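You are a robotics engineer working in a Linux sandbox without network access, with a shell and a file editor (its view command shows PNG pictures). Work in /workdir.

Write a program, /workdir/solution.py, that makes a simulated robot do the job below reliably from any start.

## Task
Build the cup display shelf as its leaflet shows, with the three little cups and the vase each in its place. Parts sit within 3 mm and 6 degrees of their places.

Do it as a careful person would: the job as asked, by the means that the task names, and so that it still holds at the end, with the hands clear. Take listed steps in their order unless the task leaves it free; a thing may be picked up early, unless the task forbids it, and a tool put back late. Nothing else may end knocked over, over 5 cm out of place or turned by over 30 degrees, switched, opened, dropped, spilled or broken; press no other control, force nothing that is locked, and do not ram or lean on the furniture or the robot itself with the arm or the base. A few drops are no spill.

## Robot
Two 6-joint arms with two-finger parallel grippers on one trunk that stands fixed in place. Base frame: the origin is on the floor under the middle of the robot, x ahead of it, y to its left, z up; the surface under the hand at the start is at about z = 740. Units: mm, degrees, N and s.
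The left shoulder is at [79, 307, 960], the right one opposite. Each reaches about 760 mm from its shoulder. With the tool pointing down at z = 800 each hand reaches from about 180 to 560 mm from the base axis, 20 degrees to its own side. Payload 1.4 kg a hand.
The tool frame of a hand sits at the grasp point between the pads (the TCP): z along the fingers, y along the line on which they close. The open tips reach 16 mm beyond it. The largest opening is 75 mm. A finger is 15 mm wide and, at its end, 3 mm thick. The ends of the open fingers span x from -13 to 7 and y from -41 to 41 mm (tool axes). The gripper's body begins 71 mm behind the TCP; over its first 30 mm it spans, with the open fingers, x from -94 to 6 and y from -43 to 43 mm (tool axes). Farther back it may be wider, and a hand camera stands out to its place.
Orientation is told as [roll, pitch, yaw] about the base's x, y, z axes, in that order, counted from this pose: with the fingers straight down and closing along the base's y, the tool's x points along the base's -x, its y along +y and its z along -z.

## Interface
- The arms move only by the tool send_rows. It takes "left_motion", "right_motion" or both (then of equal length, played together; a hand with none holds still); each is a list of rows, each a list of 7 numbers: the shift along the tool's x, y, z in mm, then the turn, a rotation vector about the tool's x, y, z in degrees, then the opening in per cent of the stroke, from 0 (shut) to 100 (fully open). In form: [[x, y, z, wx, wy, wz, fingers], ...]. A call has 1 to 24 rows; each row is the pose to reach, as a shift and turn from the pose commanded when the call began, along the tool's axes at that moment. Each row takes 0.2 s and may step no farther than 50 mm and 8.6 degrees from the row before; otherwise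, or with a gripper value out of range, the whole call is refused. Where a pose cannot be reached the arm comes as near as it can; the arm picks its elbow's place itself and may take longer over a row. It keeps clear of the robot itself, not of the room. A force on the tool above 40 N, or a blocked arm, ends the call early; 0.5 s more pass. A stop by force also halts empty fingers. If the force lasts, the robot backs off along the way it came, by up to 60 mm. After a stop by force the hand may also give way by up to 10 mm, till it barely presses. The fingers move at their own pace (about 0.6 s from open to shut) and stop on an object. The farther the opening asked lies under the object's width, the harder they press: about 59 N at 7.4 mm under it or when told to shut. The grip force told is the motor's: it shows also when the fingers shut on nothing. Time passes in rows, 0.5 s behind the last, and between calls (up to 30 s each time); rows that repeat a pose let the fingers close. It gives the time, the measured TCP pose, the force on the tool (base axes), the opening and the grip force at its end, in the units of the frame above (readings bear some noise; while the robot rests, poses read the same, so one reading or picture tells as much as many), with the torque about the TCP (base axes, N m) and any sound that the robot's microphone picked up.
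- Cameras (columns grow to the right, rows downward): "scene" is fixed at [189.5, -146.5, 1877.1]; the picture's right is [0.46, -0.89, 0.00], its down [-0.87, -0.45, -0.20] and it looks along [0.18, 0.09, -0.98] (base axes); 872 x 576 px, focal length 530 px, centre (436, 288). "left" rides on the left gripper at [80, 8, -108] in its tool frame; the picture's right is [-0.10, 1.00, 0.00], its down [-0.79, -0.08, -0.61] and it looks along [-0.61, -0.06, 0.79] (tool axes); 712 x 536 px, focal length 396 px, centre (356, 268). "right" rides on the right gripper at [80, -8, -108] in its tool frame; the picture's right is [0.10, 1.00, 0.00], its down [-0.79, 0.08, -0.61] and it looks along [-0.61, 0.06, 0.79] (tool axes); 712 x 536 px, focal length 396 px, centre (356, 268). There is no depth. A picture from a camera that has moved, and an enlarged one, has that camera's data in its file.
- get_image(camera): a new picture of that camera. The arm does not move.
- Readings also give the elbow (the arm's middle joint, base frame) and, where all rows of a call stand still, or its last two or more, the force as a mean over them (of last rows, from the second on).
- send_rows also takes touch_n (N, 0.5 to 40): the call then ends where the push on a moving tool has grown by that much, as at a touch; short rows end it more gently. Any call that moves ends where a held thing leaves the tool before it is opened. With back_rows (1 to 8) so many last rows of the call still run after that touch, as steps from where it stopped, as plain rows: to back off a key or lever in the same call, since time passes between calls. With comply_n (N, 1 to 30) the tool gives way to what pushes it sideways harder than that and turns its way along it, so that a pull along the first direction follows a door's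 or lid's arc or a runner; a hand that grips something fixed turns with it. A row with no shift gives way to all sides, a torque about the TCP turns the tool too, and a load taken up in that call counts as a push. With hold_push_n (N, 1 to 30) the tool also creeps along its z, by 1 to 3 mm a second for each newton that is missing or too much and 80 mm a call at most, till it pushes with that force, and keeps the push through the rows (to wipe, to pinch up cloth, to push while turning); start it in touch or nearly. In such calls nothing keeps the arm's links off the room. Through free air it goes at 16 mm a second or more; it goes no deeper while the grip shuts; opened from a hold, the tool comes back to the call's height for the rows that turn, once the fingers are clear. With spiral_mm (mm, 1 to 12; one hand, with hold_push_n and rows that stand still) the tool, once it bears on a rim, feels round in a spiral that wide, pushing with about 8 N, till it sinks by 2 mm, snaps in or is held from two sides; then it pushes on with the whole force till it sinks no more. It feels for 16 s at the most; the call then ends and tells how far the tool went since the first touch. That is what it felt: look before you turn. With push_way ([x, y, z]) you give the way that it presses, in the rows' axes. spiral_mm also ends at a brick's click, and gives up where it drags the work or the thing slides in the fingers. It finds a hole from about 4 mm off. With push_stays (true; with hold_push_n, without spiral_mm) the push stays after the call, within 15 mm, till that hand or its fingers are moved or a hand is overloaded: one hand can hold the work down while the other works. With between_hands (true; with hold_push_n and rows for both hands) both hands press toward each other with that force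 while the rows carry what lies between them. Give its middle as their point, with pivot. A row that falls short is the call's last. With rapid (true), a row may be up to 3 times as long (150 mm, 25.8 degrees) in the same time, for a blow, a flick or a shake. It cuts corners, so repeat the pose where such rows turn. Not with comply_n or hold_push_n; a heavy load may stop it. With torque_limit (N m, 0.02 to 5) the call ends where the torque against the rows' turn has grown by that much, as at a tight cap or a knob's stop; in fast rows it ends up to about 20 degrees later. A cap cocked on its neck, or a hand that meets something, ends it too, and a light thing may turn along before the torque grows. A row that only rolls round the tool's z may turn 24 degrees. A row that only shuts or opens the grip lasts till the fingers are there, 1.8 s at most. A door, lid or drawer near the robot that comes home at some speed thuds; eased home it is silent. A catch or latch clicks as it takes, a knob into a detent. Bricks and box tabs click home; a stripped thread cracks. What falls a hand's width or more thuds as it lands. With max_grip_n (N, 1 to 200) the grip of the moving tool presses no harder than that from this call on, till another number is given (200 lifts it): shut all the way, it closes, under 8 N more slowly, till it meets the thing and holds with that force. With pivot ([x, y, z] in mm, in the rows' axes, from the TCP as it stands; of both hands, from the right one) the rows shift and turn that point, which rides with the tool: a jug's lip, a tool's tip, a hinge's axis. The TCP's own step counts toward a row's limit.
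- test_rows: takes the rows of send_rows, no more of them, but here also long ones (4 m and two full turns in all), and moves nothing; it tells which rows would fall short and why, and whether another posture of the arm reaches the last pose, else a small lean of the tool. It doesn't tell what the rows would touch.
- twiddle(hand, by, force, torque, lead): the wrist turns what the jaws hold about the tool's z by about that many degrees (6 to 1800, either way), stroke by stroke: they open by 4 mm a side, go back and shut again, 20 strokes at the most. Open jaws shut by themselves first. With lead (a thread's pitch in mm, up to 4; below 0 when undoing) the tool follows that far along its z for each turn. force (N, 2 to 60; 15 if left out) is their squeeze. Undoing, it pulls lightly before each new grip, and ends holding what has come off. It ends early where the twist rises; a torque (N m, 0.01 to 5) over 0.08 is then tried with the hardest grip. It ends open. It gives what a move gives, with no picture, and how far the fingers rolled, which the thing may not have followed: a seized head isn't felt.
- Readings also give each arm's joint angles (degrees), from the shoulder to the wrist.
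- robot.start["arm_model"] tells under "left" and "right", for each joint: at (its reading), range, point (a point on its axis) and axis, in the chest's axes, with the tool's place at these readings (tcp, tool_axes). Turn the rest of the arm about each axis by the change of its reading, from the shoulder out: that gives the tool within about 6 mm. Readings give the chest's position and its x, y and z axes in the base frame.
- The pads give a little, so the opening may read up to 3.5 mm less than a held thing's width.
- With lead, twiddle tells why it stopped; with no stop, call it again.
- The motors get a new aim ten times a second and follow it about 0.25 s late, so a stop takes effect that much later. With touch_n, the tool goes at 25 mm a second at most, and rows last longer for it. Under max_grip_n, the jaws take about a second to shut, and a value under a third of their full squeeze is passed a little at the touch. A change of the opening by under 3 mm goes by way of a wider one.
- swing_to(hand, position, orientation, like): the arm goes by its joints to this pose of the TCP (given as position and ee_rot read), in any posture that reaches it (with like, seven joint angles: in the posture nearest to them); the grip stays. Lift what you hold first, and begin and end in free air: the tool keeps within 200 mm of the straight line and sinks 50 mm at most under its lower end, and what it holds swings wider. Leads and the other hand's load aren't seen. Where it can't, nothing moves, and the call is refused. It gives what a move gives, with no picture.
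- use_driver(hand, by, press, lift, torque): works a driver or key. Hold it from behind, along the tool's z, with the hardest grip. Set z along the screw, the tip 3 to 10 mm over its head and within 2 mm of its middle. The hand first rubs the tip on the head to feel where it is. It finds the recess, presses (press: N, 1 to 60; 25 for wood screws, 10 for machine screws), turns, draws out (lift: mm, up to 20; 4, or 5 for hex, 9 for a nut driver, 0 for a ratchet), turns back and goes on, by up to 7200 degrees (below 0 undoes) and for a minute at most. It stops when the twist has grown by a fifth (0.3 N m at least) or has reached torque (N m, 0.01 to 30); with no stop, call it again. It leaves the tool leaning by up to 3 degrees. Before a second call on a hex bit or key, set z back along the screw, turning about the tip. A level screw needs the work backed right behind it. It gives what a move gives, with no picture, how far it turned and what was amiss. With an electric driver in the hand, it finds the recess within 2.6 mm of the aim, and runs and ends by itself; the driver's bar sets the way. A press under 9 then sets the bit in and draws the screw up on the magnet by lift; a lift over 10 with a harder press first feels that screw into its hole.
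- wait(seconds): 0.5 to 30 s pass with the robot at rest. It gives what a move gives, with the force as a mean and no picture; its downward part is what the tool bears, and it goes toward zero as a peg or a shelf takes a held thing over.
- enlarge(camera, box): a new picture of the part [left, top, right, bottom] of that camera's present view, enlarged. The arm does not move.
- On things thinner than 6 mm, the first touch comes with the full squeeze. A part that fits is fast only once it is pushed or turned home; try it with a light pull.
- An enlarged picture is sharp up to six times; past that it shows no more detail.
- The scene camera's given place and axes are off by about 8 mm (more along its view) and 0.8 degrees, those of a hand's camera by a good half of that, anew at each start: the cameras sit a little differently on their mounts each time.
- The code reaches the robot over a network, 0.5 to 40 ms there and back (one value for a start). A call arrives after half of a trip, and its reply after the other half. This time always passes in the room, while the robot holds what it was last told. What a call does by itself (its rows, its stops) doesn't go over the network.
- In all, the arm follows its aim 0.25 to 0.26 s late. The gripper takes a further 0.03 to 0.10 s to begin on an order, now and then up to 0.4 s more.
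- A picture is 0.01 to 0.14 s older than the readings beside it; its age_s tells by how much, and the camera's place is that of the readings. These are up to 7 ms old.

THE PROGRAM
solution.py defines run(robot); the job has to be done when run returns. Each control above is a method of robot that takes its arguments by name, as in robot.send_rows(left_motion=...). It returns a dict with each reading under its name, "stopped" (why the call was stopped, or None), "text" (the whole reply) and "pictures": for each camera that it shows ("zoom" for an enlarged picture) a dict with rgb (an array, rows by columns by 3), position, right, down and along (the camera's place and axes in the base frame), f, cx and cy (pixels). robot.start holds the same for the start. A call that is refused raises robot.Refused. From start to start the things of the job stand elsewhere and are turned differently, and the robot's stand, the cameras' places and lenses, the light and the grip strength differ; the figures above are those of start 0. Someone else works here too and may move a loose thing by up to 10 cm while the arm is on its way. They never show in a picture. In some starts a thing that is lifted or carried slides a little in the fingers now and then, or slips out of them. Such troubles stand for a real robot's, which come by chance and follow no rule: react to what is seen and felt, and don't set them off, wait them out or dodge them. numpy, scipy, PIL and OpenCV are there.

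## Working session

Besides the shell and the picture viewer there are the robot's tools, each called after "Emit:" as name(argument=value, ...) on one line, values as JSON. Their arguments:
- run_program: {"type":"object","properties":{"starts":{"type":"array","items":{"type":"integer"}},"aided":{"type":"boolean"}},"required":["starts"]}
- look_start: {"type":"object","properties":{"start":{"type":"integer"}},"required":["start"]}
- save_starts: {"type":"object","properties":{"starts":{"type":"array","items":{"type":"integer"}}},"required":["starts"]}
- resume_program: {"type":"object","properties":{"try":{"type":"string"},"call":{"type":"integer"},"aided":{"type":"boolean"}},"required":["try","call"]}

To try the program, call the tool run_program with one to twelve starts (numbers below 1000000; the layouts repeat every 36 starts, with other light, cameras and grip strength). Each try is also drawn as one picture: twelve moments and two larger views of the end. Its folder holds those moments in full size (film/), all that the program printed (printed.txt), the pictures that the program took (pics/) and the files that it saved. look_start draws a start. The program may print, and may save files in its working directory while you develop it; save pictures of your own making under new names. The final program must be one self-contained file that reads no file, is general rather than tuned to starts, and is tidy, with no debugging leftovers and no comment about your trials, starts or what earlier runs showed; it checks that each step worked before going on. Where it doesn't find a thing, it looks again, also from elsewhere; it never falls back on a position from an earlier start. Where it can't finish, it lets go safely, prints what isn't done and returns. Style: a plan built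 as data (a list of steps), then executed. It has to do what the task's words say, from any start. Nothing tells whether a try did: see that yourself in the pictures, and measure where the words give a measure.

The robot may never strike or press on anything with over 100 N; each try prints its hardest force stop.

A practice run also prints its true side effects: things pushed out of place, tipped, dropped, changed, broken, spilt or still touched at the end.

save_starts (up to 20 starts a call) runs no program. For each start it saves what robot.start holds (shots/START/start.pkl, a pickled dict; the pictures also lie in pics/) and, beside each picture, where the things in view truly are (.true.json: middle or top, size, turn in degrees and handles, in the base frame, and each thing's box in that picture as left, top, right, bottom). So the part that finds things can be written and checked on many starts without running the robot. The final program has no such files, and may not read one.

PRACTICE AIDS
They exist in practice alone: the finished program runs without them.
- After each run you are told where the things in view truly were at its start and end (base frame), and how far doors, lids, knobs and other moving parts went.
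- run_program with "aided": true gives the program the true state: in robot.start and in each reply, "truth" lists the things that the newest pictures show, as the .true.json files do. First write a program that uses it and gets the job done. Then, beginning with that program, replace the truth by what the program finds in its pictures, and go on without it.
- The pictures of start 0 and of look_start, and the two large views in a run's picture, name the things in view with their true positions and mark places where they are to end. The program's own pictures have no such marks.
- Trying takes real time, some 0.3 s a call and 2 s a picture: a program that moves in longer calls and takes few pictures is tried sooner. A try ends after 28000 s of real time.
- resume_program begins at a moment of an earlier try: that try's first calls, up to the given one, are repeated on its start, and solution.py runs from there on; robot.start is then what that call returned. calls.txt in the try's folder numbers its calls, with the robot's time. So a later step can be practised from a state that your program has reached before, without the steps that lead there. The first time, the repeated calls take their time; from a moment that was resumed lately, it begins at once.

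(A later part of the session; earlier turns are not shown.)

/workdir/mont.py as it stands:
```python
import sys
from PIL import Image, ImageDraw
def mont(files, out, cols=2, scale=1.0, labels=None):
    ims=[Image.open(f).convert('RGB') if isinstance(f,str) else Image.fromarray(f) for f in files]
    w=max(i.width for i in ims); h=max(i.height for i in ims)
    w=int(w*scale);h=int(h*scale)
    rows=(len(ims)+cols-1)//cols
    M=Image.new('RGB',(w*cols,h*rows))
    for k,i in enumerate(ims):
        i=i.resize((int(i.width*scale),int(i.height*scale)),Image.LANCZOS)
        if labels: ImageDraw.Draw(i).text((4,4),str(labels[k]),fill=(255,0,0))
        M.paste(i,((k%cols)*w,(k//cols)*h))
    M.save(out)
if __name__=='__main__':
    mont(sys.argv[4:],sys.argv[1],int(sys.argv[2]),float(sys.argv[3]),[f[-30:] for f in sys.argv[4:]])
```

```bash
cd /workdir; ls; wc -l src/*.py; cat tail.py; cat build.py; cat dev.py
```

```text
__pycache__
build.py
core.py
dev.json
dev.py
kin.py
meas.py
mont.py
pics
runs
shots
solution.py
src
start0
t1.py
t10.py
t11.py
t12.py
t13.py
t14.py
t15.py
t16.py
t17.py
t18.py
t19.py
t2.py
t3.py
t4.py
t5.py
t6.py
t7.py
t8.py
tail.py
tmp
v.py
  149 src/a_geom.py
  277 src/b_shapes.py
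  238 src/c_vision.py
   73 src/d_belief.py
  441 src/e_world.py
  289 src/f_plan.py
   99 src/g_arm.py
  328 src/h_job.py
 1894 total


# ======== development only
import pickle, time, os, sys, json, io, traceback
_LOG = open('log.txt', 'w', buffering=1); _T0 = time.time(); _S = dict(calls=0, looks=0, time=0.0)
np.set_printoptions(precision=2, suppress=True, linewidth=200)
_SHAPES = dict(PLINTH=PLINTH, HOLDER=HOLDER, SHORT=SHORT, TALL=TALL, CREST=CREST, FOUR_SLOT=FOUR_SLOT, THREE_SLOT=THREE_SLOT, TOP_BOARD=TOP_BOARD, CUP=CUP, VASE=VASE)
_CLASSES = {k: v for k, v in globals().items() if isinstance(v, type) and v.__module__ == __name__}
def log(*a): print('[%4.0f c%d t%.0f]' % (time.time() - _T0, _S['calls'], _S['time']), *a, file=_LOG)
class _P(pickle.Pickler):
    def persistent_id(self, o):
        if isinstance(o, Shape): return next(k for k, v in _SHAPES.items() if v is o)
        if isinstance(o, type) and _CLASSES.get(o.__name__) is o: return o.__name__
        if isinstance(o, _Robot): return 'ROBOT'
def _dump(o, f):
    with open(f, 'wb') as h: _P(h).dump(o)
def _load(f, robot):
    u = pickle.Unpickler(open(f, 'rb')); u.persistent_load = lambda k: robot if k == 'ROBOT' else globals()[k]; return u.load()
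class _Robot:
    def __init__(s, r): s.r = r; s.start = r.start; s.Refused = r.Refused
    def __getattr__(s, n):
        def f(**k):
            _S['calls'] += 1
            try: rep = getattr(s.r, n)(**k)
            except s.Refused as e: log('REFUSED', n, e); raise
            _S['time'] = rep.get('time', _S['time']); _S['last'] = rep
            if n == 'get_image': _S['pic'] = rep['pictures'][k['camera']]
            elif rep.get('stopped') or n != 'send_rows' or len(rep['text'].split('\n')) != _S.setdefault('lines', len(rep['text'].split('\n'))) or 'ound' in rep['text']: log('REPLY', n, rep.get('stopped'), '|'.join(l for l in rep['text'].split('\n') if not l.startswith(('left_', 'right_', 'chest'))))
            return rep
        return f
def _overlay(view):
    img = view.picture.rgb.copy(); C = view.camera()[0]
    for p in view.world.parts:
        if not p.found or p.last_fit is None: continue
        s = view.sight([p]); T = inv(C) @ p.pose; pts, w, _ = s.samples(T)
        if not len(pts): continue
        uv, n, _ = s.project(T, pts, w); o, st = view.picture.nearest_edge(uv, n, 2.)
        col = (0, 255, 0) if p.last_fit.good else (255, 0, 0)
        for u, a, b in zip(uv, o, st): cv2.circle(img, (int(u[0] * 16), int(u[1] * 16)), 10, col if abs(a) < 1.2 and b > .3 else (255, 0, 255), -1, cv2.LINE_AA, 4)
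    return img
def _wrap(cls, name, before=None, after=None):
    f = getattr(cls, name)
    def g(self, *a, **k):
        x = before(self, *a, **k) if before else None
        r = f(self, *a, **k)
        if after: after(self, x, r, *a, **k)
        return r
    setattr(cls, name, g)
def _short(p): return p.name.replace(' upright', '').replace('-slot board', '').replace(' board', '') + str(_S['b'].world.parts.index(p))
def _look0(b, hand=None):
    _S['looks'] += 1; _dump((b.world, hand), 'looks/%03d.pkl' % _S['looks'])
    return {p: (p.found, p.pose) for p in b.world.parts}
def _look1(b, was, view, hand=None):
    n = _S['looks']; d = dict(_S['pic']); cv2.imwrite('looks/%03d.png' % n, d.pop('rgb')[..., ::-1]); pickle.dump(d, open('looks/%03d.cam' % n, 'wb'))
    cv2.imwrite('looks/%03d.jpg' % n, _overlay(view)[..., ::-1]); out = []
    for p in b.world.parts:
        f = p.last_fit; d = length(was[p][1][:3, 3] - p.pose[:3, 3])
        if was[p][0] != p.found: out.append(('+' if p.found else 'LOST:') + _short(p) + str(p.pose[:3, 3].round().astype(int)))
        elif f is not None and (p.hand or not f.good or d > 3 or p is _S.get('part')): out.append('%s%s(%.2f n%d s%.1f d%.1f)' % ('' if f.good else '!', _short(p), f.match, f.count, f.surprise, d))
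    log('look', n, hand.name if hand else 'scene', '%d good' % sum(p.shown() for p in b.world.parts), *out)
_wrap(Builder, 'look', _look0, _look1)
def _moved(tag):
    def after(arm, q0, r, goal, *a, **k):
        h = arm.hand; T = goal if goal.ndim == 2 else h.pose(goal); q = h.readings(T); e = between(T, h.pose())
        log('  ', tag, h.name[0], *a, *k, 'way %.0f' % length(h.pose(q0)[:3, 3] - T[:3, 3]), 'err', (h.pose() - T)[:3, 3].round(1), '%.1fdeg' % length(e[3:]), 'dq', h.q - q, 'F', _S['last'].get(h.name + '_wrist_force'), 'w%.1f' % h.width)
        print(json.dumps([tag, h.name, list(a), list(k), *[x.round(3).tolist() for x in (q0, q, h.q, arm.aim)], h.part.name if h.part else None]), file=_MOV)
    return after
_MOV = open('moves.txt', 'w', buffering=1)
for _n in ('travel', 'slide', 'shiver'): _wrap(Arm, _n, lambda arm, *a, **k: arm.hand.q.copy(), _moved(_n))
_wrap(Arm, 'jaws', None, lambda arm, x, r, o, **k: log('   jaws', o, 'w%.1f' % arm.hand.width, 'N', _S['last'][arm.hand.name + '_gripper_force']))
def _tr0(b, part, leg, goal=None):
    h, g, a, s = leg; _S['part'] = part; tl = lambda T: np.degrees(np.arccos(-T[2, 2]))
    log('TRANSFER', _short(part), h.name, 'w%.0f depth %.0f tilt %.0f>%.0f' % (g.width, g.depth, tl(a.pose @ g.pose), tl(s.pose @ g.pose)), a.pose[:3, 3].round(), '->', s.pose[:3, 3].round(), 'GOAL' if goal else 'station', 'q', h.readings(a.pose @ g.pose).round(), h.readings(s.pose @ g.pose).round())
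_wrap(Builder, 'transfer', _tr0)
_wrap(Builder, 'recover', lambda b, step, e: log('SETBACK', step.name, e))
def _snap(b, tag):
    _dump((b, tag, {k: _S[k] for k in ('calls', 'time')}), 'snap_%d.pkl' % _S['calls']); log('=====', tag, 'snapshot at call', _S['calls'])
_wrap(Builder, 'do', lambda b, step: _snap(b, step.name))
_wrap(Builder, 'think_ahead', lambda b: _snap(b, 'think'))
def _init1(b, x, r, robot): _S['b'] = b
_wrap(Builder, '__init__', None, _init1)
_run = run
def run(robot):
    os.makedirs('looks', exist_ok=True); robot = _Robot(robot); cfg = json.load(open('/workdir/dev.json'))
    try:
        if cfg.get('resume'):
            b, tag, st = _load(cfg['resume'], robot); _S.update(st); _S['b'] = b
            if tag == 'think': b.think_ahead()
            for step in PLAN:
                if step.name not in b.placed and not b.do(step) or step.name == cfg.get('until'): break
            b.finish()
        elif cfg.get('survey'):
            b = Builder(robot); b.search = lambda *a: None; b.survey(); _snap(b, 'think')
            print('missing', [p.name for p in b.world.parts if not p.found])
        else: _run(robot)
    except Exception:
        log(traceback.format_exc()); raise
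    finally:
        b = _S['b']; _snap(b, 'end')
        for p in b.world.parts: log('end', _short(p), p.found, p.built, p.middle.round(1), (inv(b.world.plinth.pose) @ p.pose)[:3, 3].round(1) if p.built else '')
import glob,sys,os
os.chdir('/workdir')
core=''.join(open(f).read() for f in sorted(glob.glob('src/[a-y]_*.py')))
open('core.py','w').write(core)
if len(sys.argv)>1:
    tail='' if sys.argv[1]=='final' else open(sys.argv[1]).read()
    open('solution.py','w').write(core+tail)
print(len(core.splitlines()),'lines')
"""offline helpers"""
import core as c, numpy as np, cv2, json, pickle, glob
from mont import mont
np.set_printoptions(precision=2,suppress=True,linewidth=220)
NAMES={'shelf plinth':'plinth','short upright':'short upright','tall upright':'tall upright','four-slot board':'four-slot board','three-slot board':'three-slot board','long top board':'top board','end crest':'crest','thimble cup':'cup','little vase':'vase','slotted parts holder':'holder'}
SH=dict(c.KIT)
def truth(n):
    out={}
    for cam in ('scene','left','right'):
        for t in json.load(open(f'/workdir/shots/{n}/pics/000_{cam}.true.json'))['things']:
            if t['name'] in NAMES:
                s=SH[NAMES[t['name']]]; z=756 if isinstance(s,c.Upright) else 740+s.tenon
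                out[t['name'],tuple(t['centre'])]=(NAMES[t['name']],c.shift(*t['centre'][:2],z)@c.turn(c.Z,t['yaw']))
    P=[p for p in out.values() if p[0]!='holder']
    U=[T for s,T in P if s=='tall upright']; R=U[0].copy(); R[:3,3]=np.mean([T[:3,3] for T in U],0)
    S=np.mean([T[:3,3] for s,T in P if s=='short upright'],0)
    if (c.inv(R)@[*S,1])[1]>0: R=R@c.HALF_TURN
    return P+[('holder',R@c.shift(50,-40,-16))]
def overlay(view,m=c):
    img=view.picture.rgb.copy(); C=view.camera()[0]
    for p in view.world.parts:
        if not p.found: continue
        s=view.sight([p]); T=m.inv(C)@p.pose; pts,w,_=s.samples(T)
        if not len(pts): continue
        uv,n,_=s.project(T,pts,w); o,st=view.picture.nearest_edge(uv,n,2.)
        col=(0,255,0) if p.last_fit is not None and p.last_fit.good else (255,0,0)
        for u,a,b in zip(uv,o,st): cv2.circle(img,(int(u[0]*16),int(u[1]*16)),10,col if abs(a)<1.2 and b>.3 else (255,0,255),-1,cv2.LINE_AA,4)
    return img
```

```bash
cd /workdir; cat src/a_geom.py src/b_shapes.py
```

```text
"""Builds the cup display shelf of the leaflet with a two-armed robot.

Every part is known by its shape.  A Kalman filter holds the poses of the parts together with the
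errors of the arms and cameras, and is fed by fitting the parts' edges to pictures.  The leaflet is
a list of steps; for each part a grasp and a free path are planned, the part is carried to its
place and eased home, and the result is looked at before the next part is fetched.

Units: mm and degrees.  Poses are 4 x 4 matrices in the robot's base frame.
"""
import contextlib
import copy
import itertools

import cv2
import numpy as np
from scipy.sparse.csgraph import shortest_path
from scipy.spatial import ConvexHull
from scipy.spatial.transform import Rotation

cv2.setNumThreads(1)

TABLE = 740.0
DEG = np.pi / 180
X, Y, Z = 0, 1, 2


# ---------------------------------------------------------------- poses

def shift(x, y, z):
    T = np.tile(np.eye(4), np.broadcast(x, y, z).shape + (1, 1))
    T[..., 0, 3], T[..., 1, 3], T[..., 2, 3] = x, y, z
    return T


def turn(axis, angle):
    c, s = np.cos(np.multiply(angle, DEG)), np.sin(np.multiply(angle, DEG))
    T = np.tile(np.eye(4), c.shape + (1, 1))
    i, j = (axis + 1) % 3, (axis + 2) % 3
    T[..., i, i], T[..., i, j], T[..., j, i], T[..., j, j] = c, -s, s, c
    return T


def inv(T):
    out = np.zeros_like(T)
    out[..., :3, :3] = np.swapaxes(T[..., :3, :3], -1, -2)
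    out[..., :3, 3:] = -out[..., :3, :3] @ T[..., :3, 3:]
    out[..., 3, 3] = 1
    return out


def motion(v):
    """The pose change of a shift and a rotation vector."""
    T = shift(*v[:3])
    T[:3, :3] = Rotation.from_rotvec(np.array(v[3:], float) * DEG).as_matrix()
    return T


def between(A, B):
    """The shift and rotation vector that lead from pose A to pose B, in A's axes."""
    D = inv(A) @ B
    return np.concatenate([D[..., :3, 3], Rotation.from_matrix(D[..., :3, :3]).as_rotvec() / DEG], -1)


def adjoint(T):
    """Turns a small motion told in the frame T into the same motion told in T's parent frame."""
    A = np.zeros((6, 6))
    A[:3, :3] = A[3:, 3:] = T[:3, :3]
    A[:3, 3:] = np.cross(T[:3, 3], T[:3, :3].T).T * DEG
    return A


def moved(T, points):
    return points @ np.swapaxes(T[..., :3, :3], -1, -2) + T[..., None, :3, 3]


def length(v):
    return np.sqrt((v * v).sum(-1))


def unit(v):
    return v / np.maximum(length(v), 1e-9)[..., None]


def grid(*axes):
    return np.array(list(itertools.product(*axes)), float)


def thinned(points, spacing):
    return points[np.unique(np.floor(points / spacing), axis=0, return_index=True)[1]]


def ring(radius, z, count):
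    a = np.arange(count) * 2 * np.pi / count
    return np.c_[radius * np.cos(a), radius * np.sin(a), np.full(count, z)]


# ---------------------------------------------------------------- the arms' kinematics

SIDES = {'left': 1, 'right': -1}
DOWN = np.diag([-1.0, 1, -1, 1])
LINKS = [shift(0, 0, 0), shift(20, 0, 0), shift(0, 0, 264), shift(245, 0, 60), shift(0, 0, -74), shift(0, 0, 0)]
AXES = [Z, Y, Y, Y, X, Z]
FLANGE = shift(-44, 0, -166.3) @ DOWN
LOWEST = np.array([-120, -88, -88, -178, -88, -118.0])
HIGHEST = np.array([120, 118, 85, -2, 88, 118.0])


def frames(side, q):
    """The frames of the six joints and of the tool at the joint angles q."""
    T, out = shift(60, 300 * side, 960), []
    for j in range(6):
        T = T @ LINKS[j] @ turn(AXES[j], q[..., j])
        out.append(T)
    return out + [T @ FLANGE]


def tool_pose(side, q):
    return frames(side, q)[-1]


def joint_angles(side, T):
    """The joint angles for tool poses; NaN where the arm is too short."""
    wrist = (T @ inv(FLANGE))[..., :3, 3] - [60, 300 * side, 960]
    swing = np.arctan2(wrist[..., 1], wrist[..., 0]) / DEG
    R = turn(Z, -swing) @ T @ DOWN
    pitch = np.arctan2(R[..., 0, 2], R[..., 2, 2])
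    pitch = np.where(pitch > 2.0, pitch - 2 * np.pi, pitch)
    lean = -np.arcsin(np.clip(R[..., 1, 2], -1, 1))
    roll = np.arctan2(R[..., 1, 0], R[..., 1, 1])
    r = length(wrist[..., :2]) - 20 + 74 * np.sin(pitch)
    z = wrist[..., 2] + 74 * np.cos(pitch)
    span, upper, fore = np.hypot(r, z), 264, np.hypot(245, 60)
    with np.errstate(invalid='ignore'):
        shoulder = np.arctan2(r, z) - np.arccos((upper ** 2 + span ** 2 - fore ** 2) / (2 * upper * span))
        elbow = np.arccos((span ** 2 - upper ** 2 - fore ** 2) / (2 * upper * fore)) - np.arctan2(245, 60)
    return np.stack([swing * DEG, shoulder, elbow, pitch - shoulder - elbow, lean, roll], -1) / DEG


def jacobian(side, q):
    """The tool's motion, in its own axes, for one degree of each joint."""
    *joints, tool = frames(side, q)
    return np.array([adjoint(inv(tool) @ F)[:, 3 + axis] for F, axis in zip(joints, AXES)]).T


def room_to_limits(q):
    """How many degrees the joint nearest to its limit has left; negative if out of reach."""
    room = np.minimum(q - LOWEST, HIGHEST - q)
    room[..., 2] = np.minimum(room[..., 2], q[..., 2] + 66)
    return np.nan_to_num(room.min(-1), nan=-99)


# ---------------------------------------------------------------- shapes

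class Solid:
    """The convex hull of some points."""

    def __init__(self, points):
        hull = ConvexHull(points)
        self.corners = np.asarray(points, float)[hull.vertices]
        self.planes = np.unique(hull.equations.round(5), axis=0)
        self.centre = (self.corners.min(0) + self.corners.max(0)) / 2
        self.half = self.corners.max(0) - self.centre
        self.radius = length(self.corners - self.centre).max()
        self.struts = np.unique(np.sort(np.concatenate([hull.simplices[:, :2], hull.simplices[:, 1:],
                                                        hull.simplices[:, ::2]])), axis=0)
        self.struts = hull.points[self.struts]

    def box_distance(self, points):
        beyond = np.abs(points - self.centre) - self.half
        return length(beyond.clip(0)) + beyond.max(-1).clip(max=0)

    def distance(self, points):
        """How far the points lie outside, at least; negative inside."""
        return np.maximum((points @ self.planes[:, :3].T + self.planes[:, 3]).max(-1), self.box_distance(points))

    def wire(self, spacing):
        """Points along the edges."""
        points = np.concatenate([np.linspace(a, b, int(length(b - a) / spacing) + 2) for a, b in self.struts])
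        return np.r_[self.corners, thinned(points, spacing)]

    def blocks(self, eye, points, grow):
        """Whether the solid, grown by so much, lies between the eye and each point."""
        start = self.planes[:, :3] @ eye + self.planes[:, 3] - grow
        slope = (points - eye) @ self.planes[:, :3].T
        t = -start / np.where(slope == 0, 1e-9, slope)
        return np.where(slope < 0, t, 0).max(1) < np.where(slope >= 0, t, 1).min(1).clip(max=1)


def box(xs, ys, zs):
    return Solid(grid(xs, ys, zs))


def loop(points):
    return np.stack([points, np.roll(points, -1, 0)], 1)


def rectangle(x, half_x, half_y, z):
    return loop(np.array([(x - half_x, -half_y, z), (x + half_x, -half_y, z),
                          (x + half_x, half_y, z), (x - half_x, half_y, z)], float))


HALF_TURN = turn(Z, 180)
SLOT = (6.4, 13.4)
TENON = 11.0
PLATE_GRIPS = [(0, X, 12), (0, Y, 56), (6, Y, 56), (-6, Y, 56)]


class Shape:
    """A part's form.  Its origin lies in the middle of the face that it rests on when in place.

    solids: convex pieces; edges: straight edges that show in pictures; skin: points on its surface;
    twins: the turns that leave it looking the same; grips: (point, closing axis, width);
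    usual: the share of its edges that a picture shows at least; wobble: how far its height and its
    two tilts may be off when it stands on the table; feet: the points that have to meet its support.
    """
    profile, squeeze, tenon, usual, wobble = None, 55.0, 0.0, 0.7, (0.1, 0.1, 0.1)
    feet = grid([0], (-13, 13), [-TENON])

    def finish(self, colour, solids, edges, twins, grips):
        self.colour, self.solids, self.twins, self.grips = colour, solids, np.array(twins), grips
        self.edges = np.concatenate(edges) if edges else np.zeros((0, 2, 3))
        self.corners = np.concatenate([s.corners for s in solids])
        low, high = self.corners.min(0), self.corners.max(0)
        self.centre, self.size, self.top = (low + high) / 2, high - low, high[2]
        self.radius = length(self.corners - self.centre).max()
        points = grid(*[np.linspace(a, b, int((b - a) / 3) + 2) for a, b in zip(low + 0.2, high - 0.2)])
        points = points[np.abs(self.distance(points) + 0.5) < 0.6]
        self.hull = Solid(self.corners)
        self.skin = np.r_[thinned(points, 9), self.hull.corners]

    def distance(self, points):
        return np.min([s.distance(points) for s in self.solids], 0)

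    def on_table(self, T):
        """The part so turned, resting on the table above the origin."""
        middle = moved(T, self.centre[None])[0]
        return shift(-middle[0], -middle[1], TABLE - moved(T, self.corners)[:, 2].min()) @ T

    def rests(self, fallen):
        """The ways in which it may rest on the table: as laid out, or also after a fall."""
        return [self.on_table(T) for T in [np.eye(4)] + (self.falls if fallen else [])]


class Slab(Shape):
    """A board with slots along its middle line."""
    usual, wobble, falls = 0.82, (0.03, 0.02, 0.01), []

    def __init__(self, colour, size, slots, foot=0.0, bevel=0.0):
        x, y, h = size[0] / 2, size[1] / 2, size[2]
        self.slots = slots
        bounds = [-x] + [s + d for s in slots for d in (-SLOT[0], SLOT[0])] + [x]
        solids = [box((-x, x), (side * SLOT[1], side * y), (0, h)) for side in (-1, 1)]
        solids += [box(ends, (-y, y), (0, h)) for ends in zip(bounds[::2], bounds[1::2])]
        top, bottom = rectangle(0, x - bevel, y - bevel, h), rectangle(0, x - bevel, y - bevel, foot)
        edges = [top, bottom, np.stack([top[:, 0], bottom[:, 0]], 1)]
        edges += [rectangle(s, *SLOT, z) for s in slots for z in ([h] if foot else [h, 0])]
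        self.finish(colour, solids, edges, [np.eye(4)], [])


class Board(Slab):
    """A shelf board: gripped across its width, or lengthwise with a finger in a slot."""

    def __init__(self, colour, long, slots):
        super().__init__(colour, (long, 56, 12), slots)
        over = shift(0, 0, 12) @ turn(X, 180)
        self.twins = np.array([np.eye(4), HALF_TURN, over, over @ HALF_TURN])
        self.feet = grid((-0.4 * long, 0.4 * long), [0], [0])
        self.grips = [((x, 0, 12), Y, 56) for x in (0, -20, 20, -40, 40, -60, 60)]
        starts = [-long / 2] + [s + SLOT[0] for s in slots]
        ends = [s - SLOT[0] for s in slots] + [long / 2]
        self.grips += [(((a + b) / 2, 0, 12), X, b - a) for a in starts for b in ends if 5 < b - a < 69]


def tenon_shape(root, tip):
    """The solid and the edges of a tenon that reaches from one height to another."""
    base, rim = rectangle(0, 6, 13, root), rectangle(0, 6, 13, tip - 1.4 * np.sign(tip - root))
    end = rectangle(0, 4.5, 11.5, tip)
    solid = Solid(np.r_[base[:, 0], rim[:, 0], end[:, 0]])
    return solid, [rim, end, np.stack([base[:, 0], rim[:, 0]], 1), base[::2]]


def plate_edges(outline):
    """The edges of a plate 12 mm thick with this open outline of (y, z) points."""
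    front, back = [np.c_[np.full(len(outline), x), outline] for x in (-5.8, 5.8)]
    return [loop(front)[:-1], loop(back)[:-1], np.stack([front, back], 1)[1:-1]]


class Upright(Shape):
    tenon, falls = TENON, [turn(Y, 90), turn(X, 90)]

    def __init__(self, high):
        self.high = high
        solids, edges = [box((-6, 6), (-28, 28), (0, high))], []
        for root, tip in ((0, -TENON), (high, high + TENON)):
            solid, lines = tenon_shape(root, tip)
            solids, edges = solids + [solid], edges + lines
        for s in (-1, 1):
            edges += plate_edges([(13 * s, 0.1), (27.85 * s, 0.1), (27.85 * s, high - 0.1), (13 * s, high - 0.1)])
        over = shift(0, 0, high) @ turn(X, 180)
        heights = sorted({10, 25, high / 2, high - 25, high - 10})
        grips = [((x, 0, z), axis, width) for z in heights for x, axis, width in PLATE_GRIPS]
        self.finish('brown', solids, edges, [np.eye(4), HALF_TURN, over, over @ HALF_TURN], grips)


class Crest(Shape):
    tenon, wobble, falls = TENON, (0.5, 0.5, 5), [turn(Y, 90)]

    def __init__(self):
        half = [(13, 0.5), (27.9, 0.5), (27.9, 11.7), (20, 21.7)]
        outline = half + [(0, 30)] + [(-y, z) for y, z in half[::-1]]
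        solid, edges = tenon_shape(0, -TENON)
        body = Solid([(x, y, z) for x in (-6, 6) for y, z in outline])
        grips = [((x, 0, 15 if axis == X else 8), axis, width) for x, axis, width in PLATE_GRIPS]
        self.finish('brown', [body, solid], edges + plate_edges(outline), [np.eye(4), HALF_TURN], grips)


class Vessel(Shape):
    """A turned cup or vase; pieces are runs of (radius, height), each of them convex."""
    squeeze, usual, feet = 20.0, 0.66, np.zeros((1, 3))

    def __init__(self, colour, pieces, rims, grips, falls):
        self.falls = [turn(Y, angle) for angle in falls]
        self.profile = np.concatenate([loop(np.array(p, float))[:-1] for p in pieces])
        self.rims = rims
        solids = [Solid(np.concatenate([ring(r, z, 16) for r, z in p])) for p in pieces]
        self.finish(colour, solids, [], turn(Z, np.arange(0, 360, 15)), [((0, 0, z), Y, w) for z, w in grips])

    def outline(self, eye):
        """The rims and the outline as seen from the eye, as short straight edges."""
        edges = [loop(ring(r, z, 28)) for r, z in self.rims]
        away, bearing = np.hypot(eye[0], eye[1]) + 1e-6, np.arctan2(eye[1], eye[0])
        (r0, z0), (r1, z1) = self.profile[:, 0].T, self.profile[:, 1].T
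        graze = (r0 + (r1 - r0) / (z1 - z0) * (eye[2] - z0)) / away
        spread = np.arccos(graze.clip(-1, 1))
        for side in (-1, 1):
            a = bearing + side * spread
            for i in range(len(a)):
                if abs(graze[i]) < 1:
                    edges.append([[(r * np.cos(a[i]), r * np.sin(a[i]), z) for r, z in self.profile[i]]])
                start = a[i - 1] if i else bearing
                arc = np.linspace(start, a[i], int(abs(a[i] - start) / 0.25) + 2)
                edges.append(loop(np.c_[r0[i] * np.cos(arc), r0[i] * np.sin(arc), z0[i] + 0 * arc])[:-1])
        return np.concatenate(edges)


PLINTH = Slab('brown', (280, 88, 22), (-115, 20, 115), foot=3.0, bevel=0.3)
SHORT, TALL, CREST = Upright(55), Upright(122), Crest()
FOUR_SLOT = Board('yellow', 165, (-67.5, -42.5, 42.5, 67.5))
THREE_SLOT = Board('yellow', 150, (-60, 0, 60))
TOP_BOARD = Board('red', 219, (-95.5, -72.5, 72.5, 95.5))
CUP = Vessel('glaze', [[(14.8, 0), (14.8, 2.8)], [(14.8, 2.8), (22.4, 12.4), (23, 32)]], [(23, 32), (20.5, 32)],
             [(22, 45)], [88, 180])
VASE = Vessel('black', [[(15.3, 0), (20.6, 12.9), (20.6, 39.5), (7.6, 60.7)], [(7.6, 60.7), (7.7, 76.8)],
                        [(7.7, 76.8), (11, 82)]], [(11, 82)], [(71, 22), (30, 41)], [90])

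HOLDER_SLOTS = {(x, y): None for x in (-75, -25, 25, 75) for y in (-40, 40)}
HOLDER_SLOTS.update({(-75, -40): SHORT, (-25, -40): SHORT, (25, 40): SHORT, (75, 40): SHORT,
                     (-75, 40): TALL, (-25, 40): TALL})
PLATFORM = box((-67, 167), (-437, 437), (775, 853))
POLE = box((-50, 50), (-50, 50), (850, 1900))
HOLDER = Slab('pale', (200, 150, 16), (), bevel=0.1)
HOLDER.edges = np.concatenate([HOLDER.edges] + [rectangle(x, 7, 14, 16) + (0, y, 0) for x, y in HOLDER_SLOTS])


# ---------------------------------------------------------------- the gripper, in the tool's frame

def finger_piece(*levels):
    """A piece of the +y finger from (z, near x, far x, inner y, outer y) levels; y counts from the pad."""
    return np.array([(x, y, z) for z, near, far, inner, outer in levels for x in (near, far) for y in (inner, outer)])


FINGER = [finger_piece((16, 2, -8, 0, 2.5), (13, 4, -11, 0, 3), (-11, 4, -31, 0.5, 7.6)),
          finger_piece((-11, 4, -31, 0.5, 7.6), (-30, 4, -49, 1.8, 15.8), (-47, 4, -70, 1.8, 23.2)),
          finger_piece((-47, 4, -74, 1.8, 23.2), (-57, 6, -98, 1.8, 23), (-66, 6.5, -98, 1.8, 23))]
FINGER_SOLIDS = {1: [Solid(p) for p in FINGER], -1: [Solid(p * (1, -1, 1)) for p in FINGER]}
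FINGER_EDGES = np.array([[(4.04, 2.48, 14.69), (3.49, 7.53, -10.72)], [(3.49, 7.53, -10.72), (3.38, 23.16, -47.56)],
                         [(3.38, 23.16, -47.56), (6.5, 22.77, -62.54)], [(1.55, -0.04, 16), (-7.15, -0.12, 15.69)],
                         [(-7.15, -0.12, 15.69), (-19.73, -0.11, 1.58)], [(-19.73, -0.11, 1.58), (-47.63, 1.82, -29.3)]])
PALM = box((-98, 7), (-50, 50), (-88, -59))
SLIDER = box((-98, 7), (-23, 23), (-70, -57))
PAD = np.array([-3.0, 0, 8])
MOUNTS = {'left': motion([79.6, 7.9, -108.5, -28.44, -31.38, 91.75]),
          'right': motion([79.3, -7.8, -108.5, -30.58, -27.72, 81.06])}


def gripper_solids(width):
    fingers = [(solid, shift(0, side * width / 2, 0)) for side in (1, -1) for solid in FINGER_SOLIDS[side]]
    return fingers + [(PALM, np.eye(4))] + [(SLIDER, shift(0, side * width / 2, 0)) for side in (1, -1)]


FINGER_WIRE = np.concatenate([s.wire(step) for s, step in zip(FINGER_SOLIDS[1] + [SLIDER], (3, 5, 8, 12))])
PALM_WIRE = PALM.wire(12)


def gripper_points(width):
    finger = FINGER_WIRE + (0, width / 2, 0)
    return np.r_[finger, finger * (1, -1, 1), PALM_WIRE]


class Fingers:
    """The outline of the fingers, which tells where a hand's camera sits."""
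    profile, solids = None, []

    def __init__(self, width):
        edges = FINGER_EDGES + (0, width / 2, 0)
        self.edges = np.r_[edges, edges * (1, -1, 1)]


def balls(start, end, radius, count):
    return np.c_[np.linspace(start, end, count), np.full(count, radius)]


ARM_BALLS = {0: balls((10, 0, -40), (20, 0, 0), 55, 2),
             1: np.r_[balls((0, 0, 50), (0, 0, 215), 42, 5), [(0, 0, 264, 55)]],
             2: np.r_[[(30, 0, 45, 56)], balls((75, 0, 60), (215, 0, 60), 38, 5)],
             3: np.array([(0, 0, 0, 46), (35, 0, -30, 36), (60, 0, -74, 44)], float),
             6: np.r_[balls((-44, 0, -105), (-44, 0, -180), 35, 4), balls((-5, 0, -122), (67, 0, -122), 9, 7),
                      [(88, 0, -119, 24), (-78, 0, -102, 26)]]}


def arm_balls(side, q):
    """Balls that cover an arm above its palm: centre and radius."""
    F = frames(side, q)
    centres = np.concatenate([moved(F[j], b[:, :3]) for j, b in ARM_BALLS.items()], -2)
    radii = np.concatenate([b[:, 3] for b in ARM_BALLS.values()])
    return np.concatenate([centres, np.broadcast_to(radii[:, None], centres.shape[:-1] + (1,))], -1)
```

```bash
cd /workdir; cat src/c_vision.py src/d_belief.py
```

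```text
# ---------------------------------------------------------------- fitting shapes to pictures

RANDOM = np.random.default_rng(1)
BINS = 8
WEAKEST_EDGE = 0.3
HUES = {'red': (-8, 15, 1.5), 'brown': (15, 52, 1.0), 'pale': (38, 57, 0.55), 'yellow': (48, 72, 0.56)}


class Picture:
    def __init__(self, data):
        self.rgb, self.f = data['rgb'], data['f']
        self.centre = np.array([data['cx'], data['cy']]) - 0.5
        self.size = np.array(self.rgb.shape[1::-1])
        mix = np.float32([[0.3, 0.5, 0.2], [1.2, 0, -1.2], [1.2, -1.2, 0]])
        self.tones = cv2.transform(np.sqrt(self.rgb.astype(np.float32) + 8), mix)
        logs = np.log(cv2.GaussianBlur(self.rgb, (0, 0), 1).astype(np.float32) + 8)
        self.hues = cv2.transform(logs, np.float32([[1, -1, 0], [0, 1, -1], [0, 1, 0]]))
        self.edge_gaps = None

    def balance(self, table_pixels):
        """From now on colours are told against that of the table, which most of these pixels show."""
        hues = self.hues[self.cells(table_pixels)]
        grey = hues[(np.abs(hues[:, 0] + 0.05) < 0.15) & (np.abs(hues[:, 1]) < 0.2) & (hues[:, 2] > 4.3)]
        self.hues -= np.median(grey, 0) if len(grey) > 20 else np.float32([-0.04, 0.02, 5])

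    def coloured(self, pixels, colour):
        red, yellow, light = np.moveaxis(self.hues[self.cells(pixels)], -1, 0)
        strength, angle = np.hypot(red, yellow), np.arctan2(yellow, red) / DEG
        if colour == 'black':
            return (light < -0.35) & (strength < 0.14)
        if colour == 'table':
            return (strength < 0.04) & (light < 0.25)
        if colour == 'glaze':
            return (strength < 0.1) | (red < 0)
        low, high, most = HUES[colour]
        return (strength > 0.08) & (strength < most) & (angle > low) & (angle < high)

    def pixels(self, points):
        return points[..., :2] / np.maximum(points[..., 2:], 1) * self.f + self.centre

    def rays(self, pixels):
        return np.concatenate([(pixels - self.centre) / self.f, np.ones(pixels.shape[:-1] + (1,))], -1)

    def holds(self, points, border=4):
        uv = self.pixels(points)
        return (points[..., 2] > 25) & ((uv > border) & (uv < self.size - 1 - border)).all(-1)

    def cells(self, pixels):
        uv = (pixels + 0.5).astype(np.int32)
        return uv[..., 1].clip(0, self.size[1] - 1), uv[..., 0].clip(0, self.size[0] - 1)

    def gap_to_edge(self, pixels, normals):
        """How many pixels away the nearest edge with about that normal is."""
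        if self.edge_gaps is None:
            smooth = cv2.GaussianBlur(self.tones, (0, 0), 0.9)
            dx, dy = [(cv2.Sobel(smooth, -1, *d) * 25).astype(np.int16) for d in ((1, 0), (0, 1))]
            rows, cols = np.nonzero(cv2.Canny(dx, dy, 24, 44, L2gradient=True))
            slope = dx[rows, cols].astype(float) + 1j * dy[rows, cols]
            angle = np.angle((slope ** 2).sum(1)) / (2 * np.pi) * BINS
            self.edge_gaps = np.empty((BINS,) + self.rgb.shape[:2], np.float16)
            for b in range(BINS):
                blank = np.ones(self.rgb.shape[:2], np.uint8)
                near = np.abs((angle - b + BINS / 2) % BINS - BINS / 2) < 0.95
                blank[rows[near], cols[near]] = 0
                self.edge_gaps[b] = cv2.distanceTransform(blank, cv2.DIST_L2, 3).clip(max=99)
        bins = np.rint(np.arctan2(normals[..., 1], normals[..., 0]) / np.pi * BINS).astype(int) % BINS
        return self.edge_gaps[(bins, *self.cells(pixels))].astype(np.float32)

    def nearest_edge(self, pixels, normals, reach):
        """The offset along each normal to the likeliest edge, and that edge's strength."""
        steps = np.arange(-reach - 1.25, reach + 1.3, 0.5)
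        along = normals[:, None, ::-1] * (-1, 1)
        line = pixels[:, None] + normals[:, None] * steps[:, None]
        strips = [cv2.remap(self.tones, (line + along * k).astype(np.float32), None, cv2.INTER_CUBIC,
                            borderMode=cv2.BORDER_REPLICATE) for k in (-1.5, 0, 1.5)]
        profile = sum(strips) / 3
        rise = length(profile[:, 3:] - profile[:, :-3])
        askew = length(strips[2] - strips[0])
        steps = (steps[3:] + steps[:-3])[1:-1] / 2
        before, peak, after = rise[:, :-2], rise[:, 1:-1], rise[:, 2:]
        strength = (peak - (askew[:, 2:-3] + askew[:, 3:-2]) / 2) * ((peak >= before) & (peak > after))
        merit = np.sqrt(strength.clip(0, 2.5)) * np.exp(-0.5 * (steps / (0.6 * reach)) ** 2)
        best = np.arange(len(pixels)), merit.argmax(1)
        bend = np.minimum(before[best] - 2 * peak[best] + after[best], -1e-6)
        return steps[best[1]] + (0.25 * (before[best] - after[best]) / bend).clip(-0.3, 0.3), strength[best]


class Screens:
    """Things that hide others from a camera: posed solids, each grown by a margin, and balls."""

    def __init__(self, solids=(), balls=np.zeros((0, 4))):
        self.solids = [(s, inv(T), grow) for s, T, grow in solids]
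        self.bounds = np.array([[*moved(T, s.centre[None])[0], s.radius + max(grow, 0)] for s, T, grow in solids])
        self.balls = balls

    def hide(self, eye, points):
        hidden = self.crossed(self.balls, eye, points).any(0)
        if self.solids:
            for (solid, T, grow), near in zip(self.solids, self.crossed(self.bounds, eye, points)):
                near &= ~hidden
                if near.any():
                    hidden[near] = solid.blocks(moved(T, eye[None])[0], moved(T, points[near]), grow)
        return hidden

    @staticmethod
    def crossed(balls, eye, points):
        far, centres = length(points - eye), balls[:, :3] - eye
        ahead = centres @ ((points - eye) / far[:, None]).T
        t = ahead.clip(0, far)
        return (centres ** 2).sum(1)[:, None] - 2 * t * ahead + t * t < balls[:, 3:] ** 2


class Sight:
    """A rigid group of shapes before a camera.  Its pose is told in the camera's frame.

    stand: the group's pose in the room; around: screens in the room; fixed: screens that ride with
    the camera, in its frame.
    """

    def __init__(self, picture, group, stand=shift(0, 0, 2 * TABLE), around=Screens(), fixed=Screens()):
        self.picture, self.group, self.around, self.fixed, self.stand = picture, group, around, fixed, stand
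        self.own = Screens([(s, T, -0.9 if shape.profile is not None else -0.35)
                            for shape, T in group for s in shape.solids])

    def shown(self, pose, points):
        eye, keep = inv(pose)[:3, 3], self.picture.holds(moved(pose, points))
        keep[keep] = ~self.fixed.hide(np.zeros(3), moved(pose, points[keep]))
        keep[keep] = ~self.own.hide(eye, points[keep])
        keep[keep] = ~self.around.hide((self.stand @ inv(pose))[:3, 3], moved(self.stand, points[keep]))
        return keep

    def samples(self, pose, most=500, anywhere=False):
        """Visible points on the edges, the edges' directions there and the edges' numbers."""
        edges, numbers = [], []
        for shape, T in self.group:
            turned = shape.profile is not None
            lines = shape.outline(inv(pose @ T)[:3, 3]) if turned else shape.edges
            edges.append(moved(T, lines))
            numbers.append(len(numbers) * 1000 + np.arange(len(lines)) // (7 if turned else 1))
        edges, numbers = np.concatenate(edges), np.concatenate(numbers)
        edges += (TABLE + 0.9 - moved(self.stand, edges)[..., 2:]).clip(0, 2) * self.stand[2, :3]
        ends = self.picture.pixels(moved(pose, edges))
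        long = length(ends[:, 1] - ends[:, 0]).clip(1e-3, 900)
        counts = np.where(long > 2, np.maximum(long / max(5, long.sum() / most / 2), 1), 0).astype(int)
        which = np.repeat(np.arange(len(edges)), counts)
        share = (np.arange(len(which)) - (np.cumsum(counts) - counts)[which] + 0.5) / counts[which]
        ways = edges[which, 1] - edges[which, 0]
        points = edges[which, 0] + share[:, None] * ways
        keep = ~self.own.hide(inv(pose)[:3, 3], points) if anywhere else self.shown(pose, points)
        return points[keep], unit(ways[keep]), numbers[which][keep]

    def colour_share(self, pose):
        """The share of the group's visible surface that has its proper colour in the picture."""
        right = []
        for shape, T in self.group:
            points = moved(T, shape.skin[self.shown(pose, moved(T, shape.skin))])
            right.append(self.picture.coloured(self.picture.pixels(moved(pose, points)), shape.colour))
        right = np.concatenate(right)
        return right.mean() if len(right) > 5 else 1.0

    def project(self, pose, points, ways):
        """Pixels, edge normals and how the pixels follow a small motion of the group."""
        local = moved(pose, points)
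        pixels = self.picture.pixels(local)
        normals = unit(self.picture.pixels(moved(pose, points + ways * 0.1)) - pixels)[:, ::-1] * (-1, 1)
        lens = np.zeros((len(points), 2, 3))
        lens[:, 0, 0] = lens[:, 1, 1] = 1
        lens[:, :, 2] = -local[:, :2] / local[:, 2:]
        slide = (lens * (self.picture.f / local[:, 2, None, None])) @ pose[:3, :3]
        return pixels, normals, np.concatenate([slide, np.cross(points[:, None], slide) * DEG], 2)

    def search(self, pose, root):
        """The likeliest motion of the group, in standard deviations, by a narrowing random search."""
        points, ways, _ = self.samples(pose, 120)
        best = np.zeros(root.shape[1])
        if len(points) < 6:
            return best
        pixels, normals, follow = self.project(pose, points, ways)
        follow = (follow @ root).reshape(-1, len(best))
        spread = follow.T @ follow / len(points)
        scale = np.sqrt(np.trace(spread))
        if scale < 1.2:
            return best
        tries = RANDOM.normal(size=(int(np.clip(scale * 150, 300, 2500)), len(best))) * 1.2
        tries[0], blur = 0, max(scale / 5, 1.5)
        while True:
            gaps = self.picture.gap_to_edge(pixels + (tries @ follow.T).reshape(len(tries), -1, 2), normals)
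            merit = 70 * (1 / (1 + (gaps / blur) ** 2)).mean(1) - 0.5 * (tries ** 2).sum(1)
            if blur < 1.0:
                return tries[merit.argmax()]
            seeds = tries[np.argsort(-merit)[:20]]
            step = np.linalg.cholesky(np.linalg.inv(np.eye(len(best)) + spread * (2.2 / blur) ** 2))
            tries = np.r_[seeds, np.repeat(seeds, 25, 0) + RANDOM.normal(size=(500, len(best))) @ step.T]
            blur *= 0.7

    def fit(self, pose, cov):
        """Fits the edges, starting from a pose with this covariance."""
        values, vectors = np.linalg.eigh(cov)
        root = vectors * np.sqrt(values.clip(0))
        z = self.search(pose, root)
        for reach in (3.5, 2.5, 2.0):
            found = pose @ motion(root @ z)
            points, ways, numbers = self.samples(found)
            if len(points) < 10:
                return None
            pixels, normals, follow = self.project(found, points, ways)
            offsets, strength = self.picture.nearest_edge(pixels, normals, reach)
            sharp = strength > WEAKEST_EDGE
            usable = sharp & ~crowded(pixels, normals)
            slope = np.einsum('ni,nij->nj', normals, follow)
            model_error = 0.12 * self.picture.f / moved(found, points)[:, 2]
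            start, rows = z, slope @ root
            for _ in range(5):
                miss = offsets - rows @ (z - start)
                trust = usable / (1 + (miss / (reach * 0.25)) ** 2) * (strength / 1.0).clip(0, 1)
                shared = np.bincount(numbers, trust)[numbers] / 2
                weight = trust / (0.1 + np.maximum(shared, 1) * (0.06 + model_error ** 2))
                z = np.linalg.solve(np.eye(6) + (rows.T * weight) @ rows, (rows.T * weight) @ (offsets + rows @ start))
        hits = sharp & (np.abs(offsets - rows @ (z - start)) < 0.9 + model_error)
        return Fit(pose @ motion(root @ z), (slope.T * weight) @ slope, hits.mean(), len(points), length(z))


def crowded(pixels, normals):
    """Which edge points have a parallel edge so close by that the two blur into one."""
    across = np.abs(normals @ pixels.T - (normals * pixels).sum(1)[:, None])
    ways = normals[:, ::-1] * (-1, 1)
    along = np.abs(ways @ pixels.T - (ways * pixels).sum(1)[:, None])
    return ((across > 0.6) & (across < 2.6) & (along < 4) & (np.abs(normals @ normals.T) > 0.97)).any(1)


class Fit:
    """A fitted pose; match is the share of the visible edge points that lie on an edge in the picture."""

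    def __init__(self, pose, information, match, count, surprise):
        self.pose, self.information, self.match, self.count, self.surprise = pose, information, match, count, surprise
        self.good = False


# ---------------------------------------------------------------- what is believed

class Guess:
    """An estimated vector or pose.  The error of a pose is told in its own axes."""

    def __init__(self, belief, value, at):
        self.belief, self.value, self.at = belief, value, at

    def rows(self):
        return np.eye(self.at.stop - self.at.start, len(self.belief.cov), self.at.start)

    def estimate(self):
        return self.value, self.rows()

    def nudge(self, change):
        self.value = self.value + change if self.value.ndim == 1 else self.value @ motion(change)

    def restart(self, value, sigma, rows=None):
        """A new value, whose error follows the other errors by these rows and has this noise of its own."""
        cov = self.belief.cov
        rows = 0 * self.rows() if rows is None else rows
        mixed = rows @ cov
        own = mixed @ rows.T + np.diag(np.square(sigma))
        cov[self.at], cov[:, self.at] = mixed, mixed.T
        cov[self.at, self.at] = own
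        self.value = value

    def loosen(self, sigma):
        self.belief.cov[self.at, self.at] += np.diag(np.square(sigma))


class Belief:
    """A Kalman filter over all guesses."""

    def __init__(self):
        self.cov, self.guesses = np.zeros((0, 0)), []

    def add(self, value, sigma):
        guess = Guess(self, np.array(value, float), slice(len(self.cov), len(self.cov) + len(sigma)))
        self.cov = np.pad(self.cov, (0, len(sigma)))
        self.guesses.append(guess)
        guess.loosen(sigma)
        return guess

    def spread(self, rows):
        return rows @ self.cov @ rows.T

    def learn(self, predict, fit):
        """Takes in a fit of the pose that predict() gives, with its rows."""
        pose, rows = predict()
        mixed, spread = self.cov @ rows.T, self.spread(rows)
        gain = mixed @ np.linalg.pinv(spread, 1e-9, hermitian=True)
        for _ in range(2):
            change = gain @ between(pose, fit.pose)
            for guess in self.guesses:
                guess.nudge(change[guess.at])
            pose = predict()[0]
        self.cov = self.cov - mixed @ np.linalg.solve(np.eye(6) + fit.information @ spread, fit.information) @ mixed.T
        self.cov = (self.cov + self.cov.T) / 2


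def composed(first, second):
    """The product of two estimated poses, each given with the rows that tell its error."""
    (A, a), (B, b) = first, second
    return A @ B, adjoint(inv(B)) @ a + b


def relative(first, second):
    """The second estimated pose as seen from the first."""
    (A, a), (B, b) = first, second
    return inv(A) @ B, b - adjoint(inv(B) @ A) @ a
```

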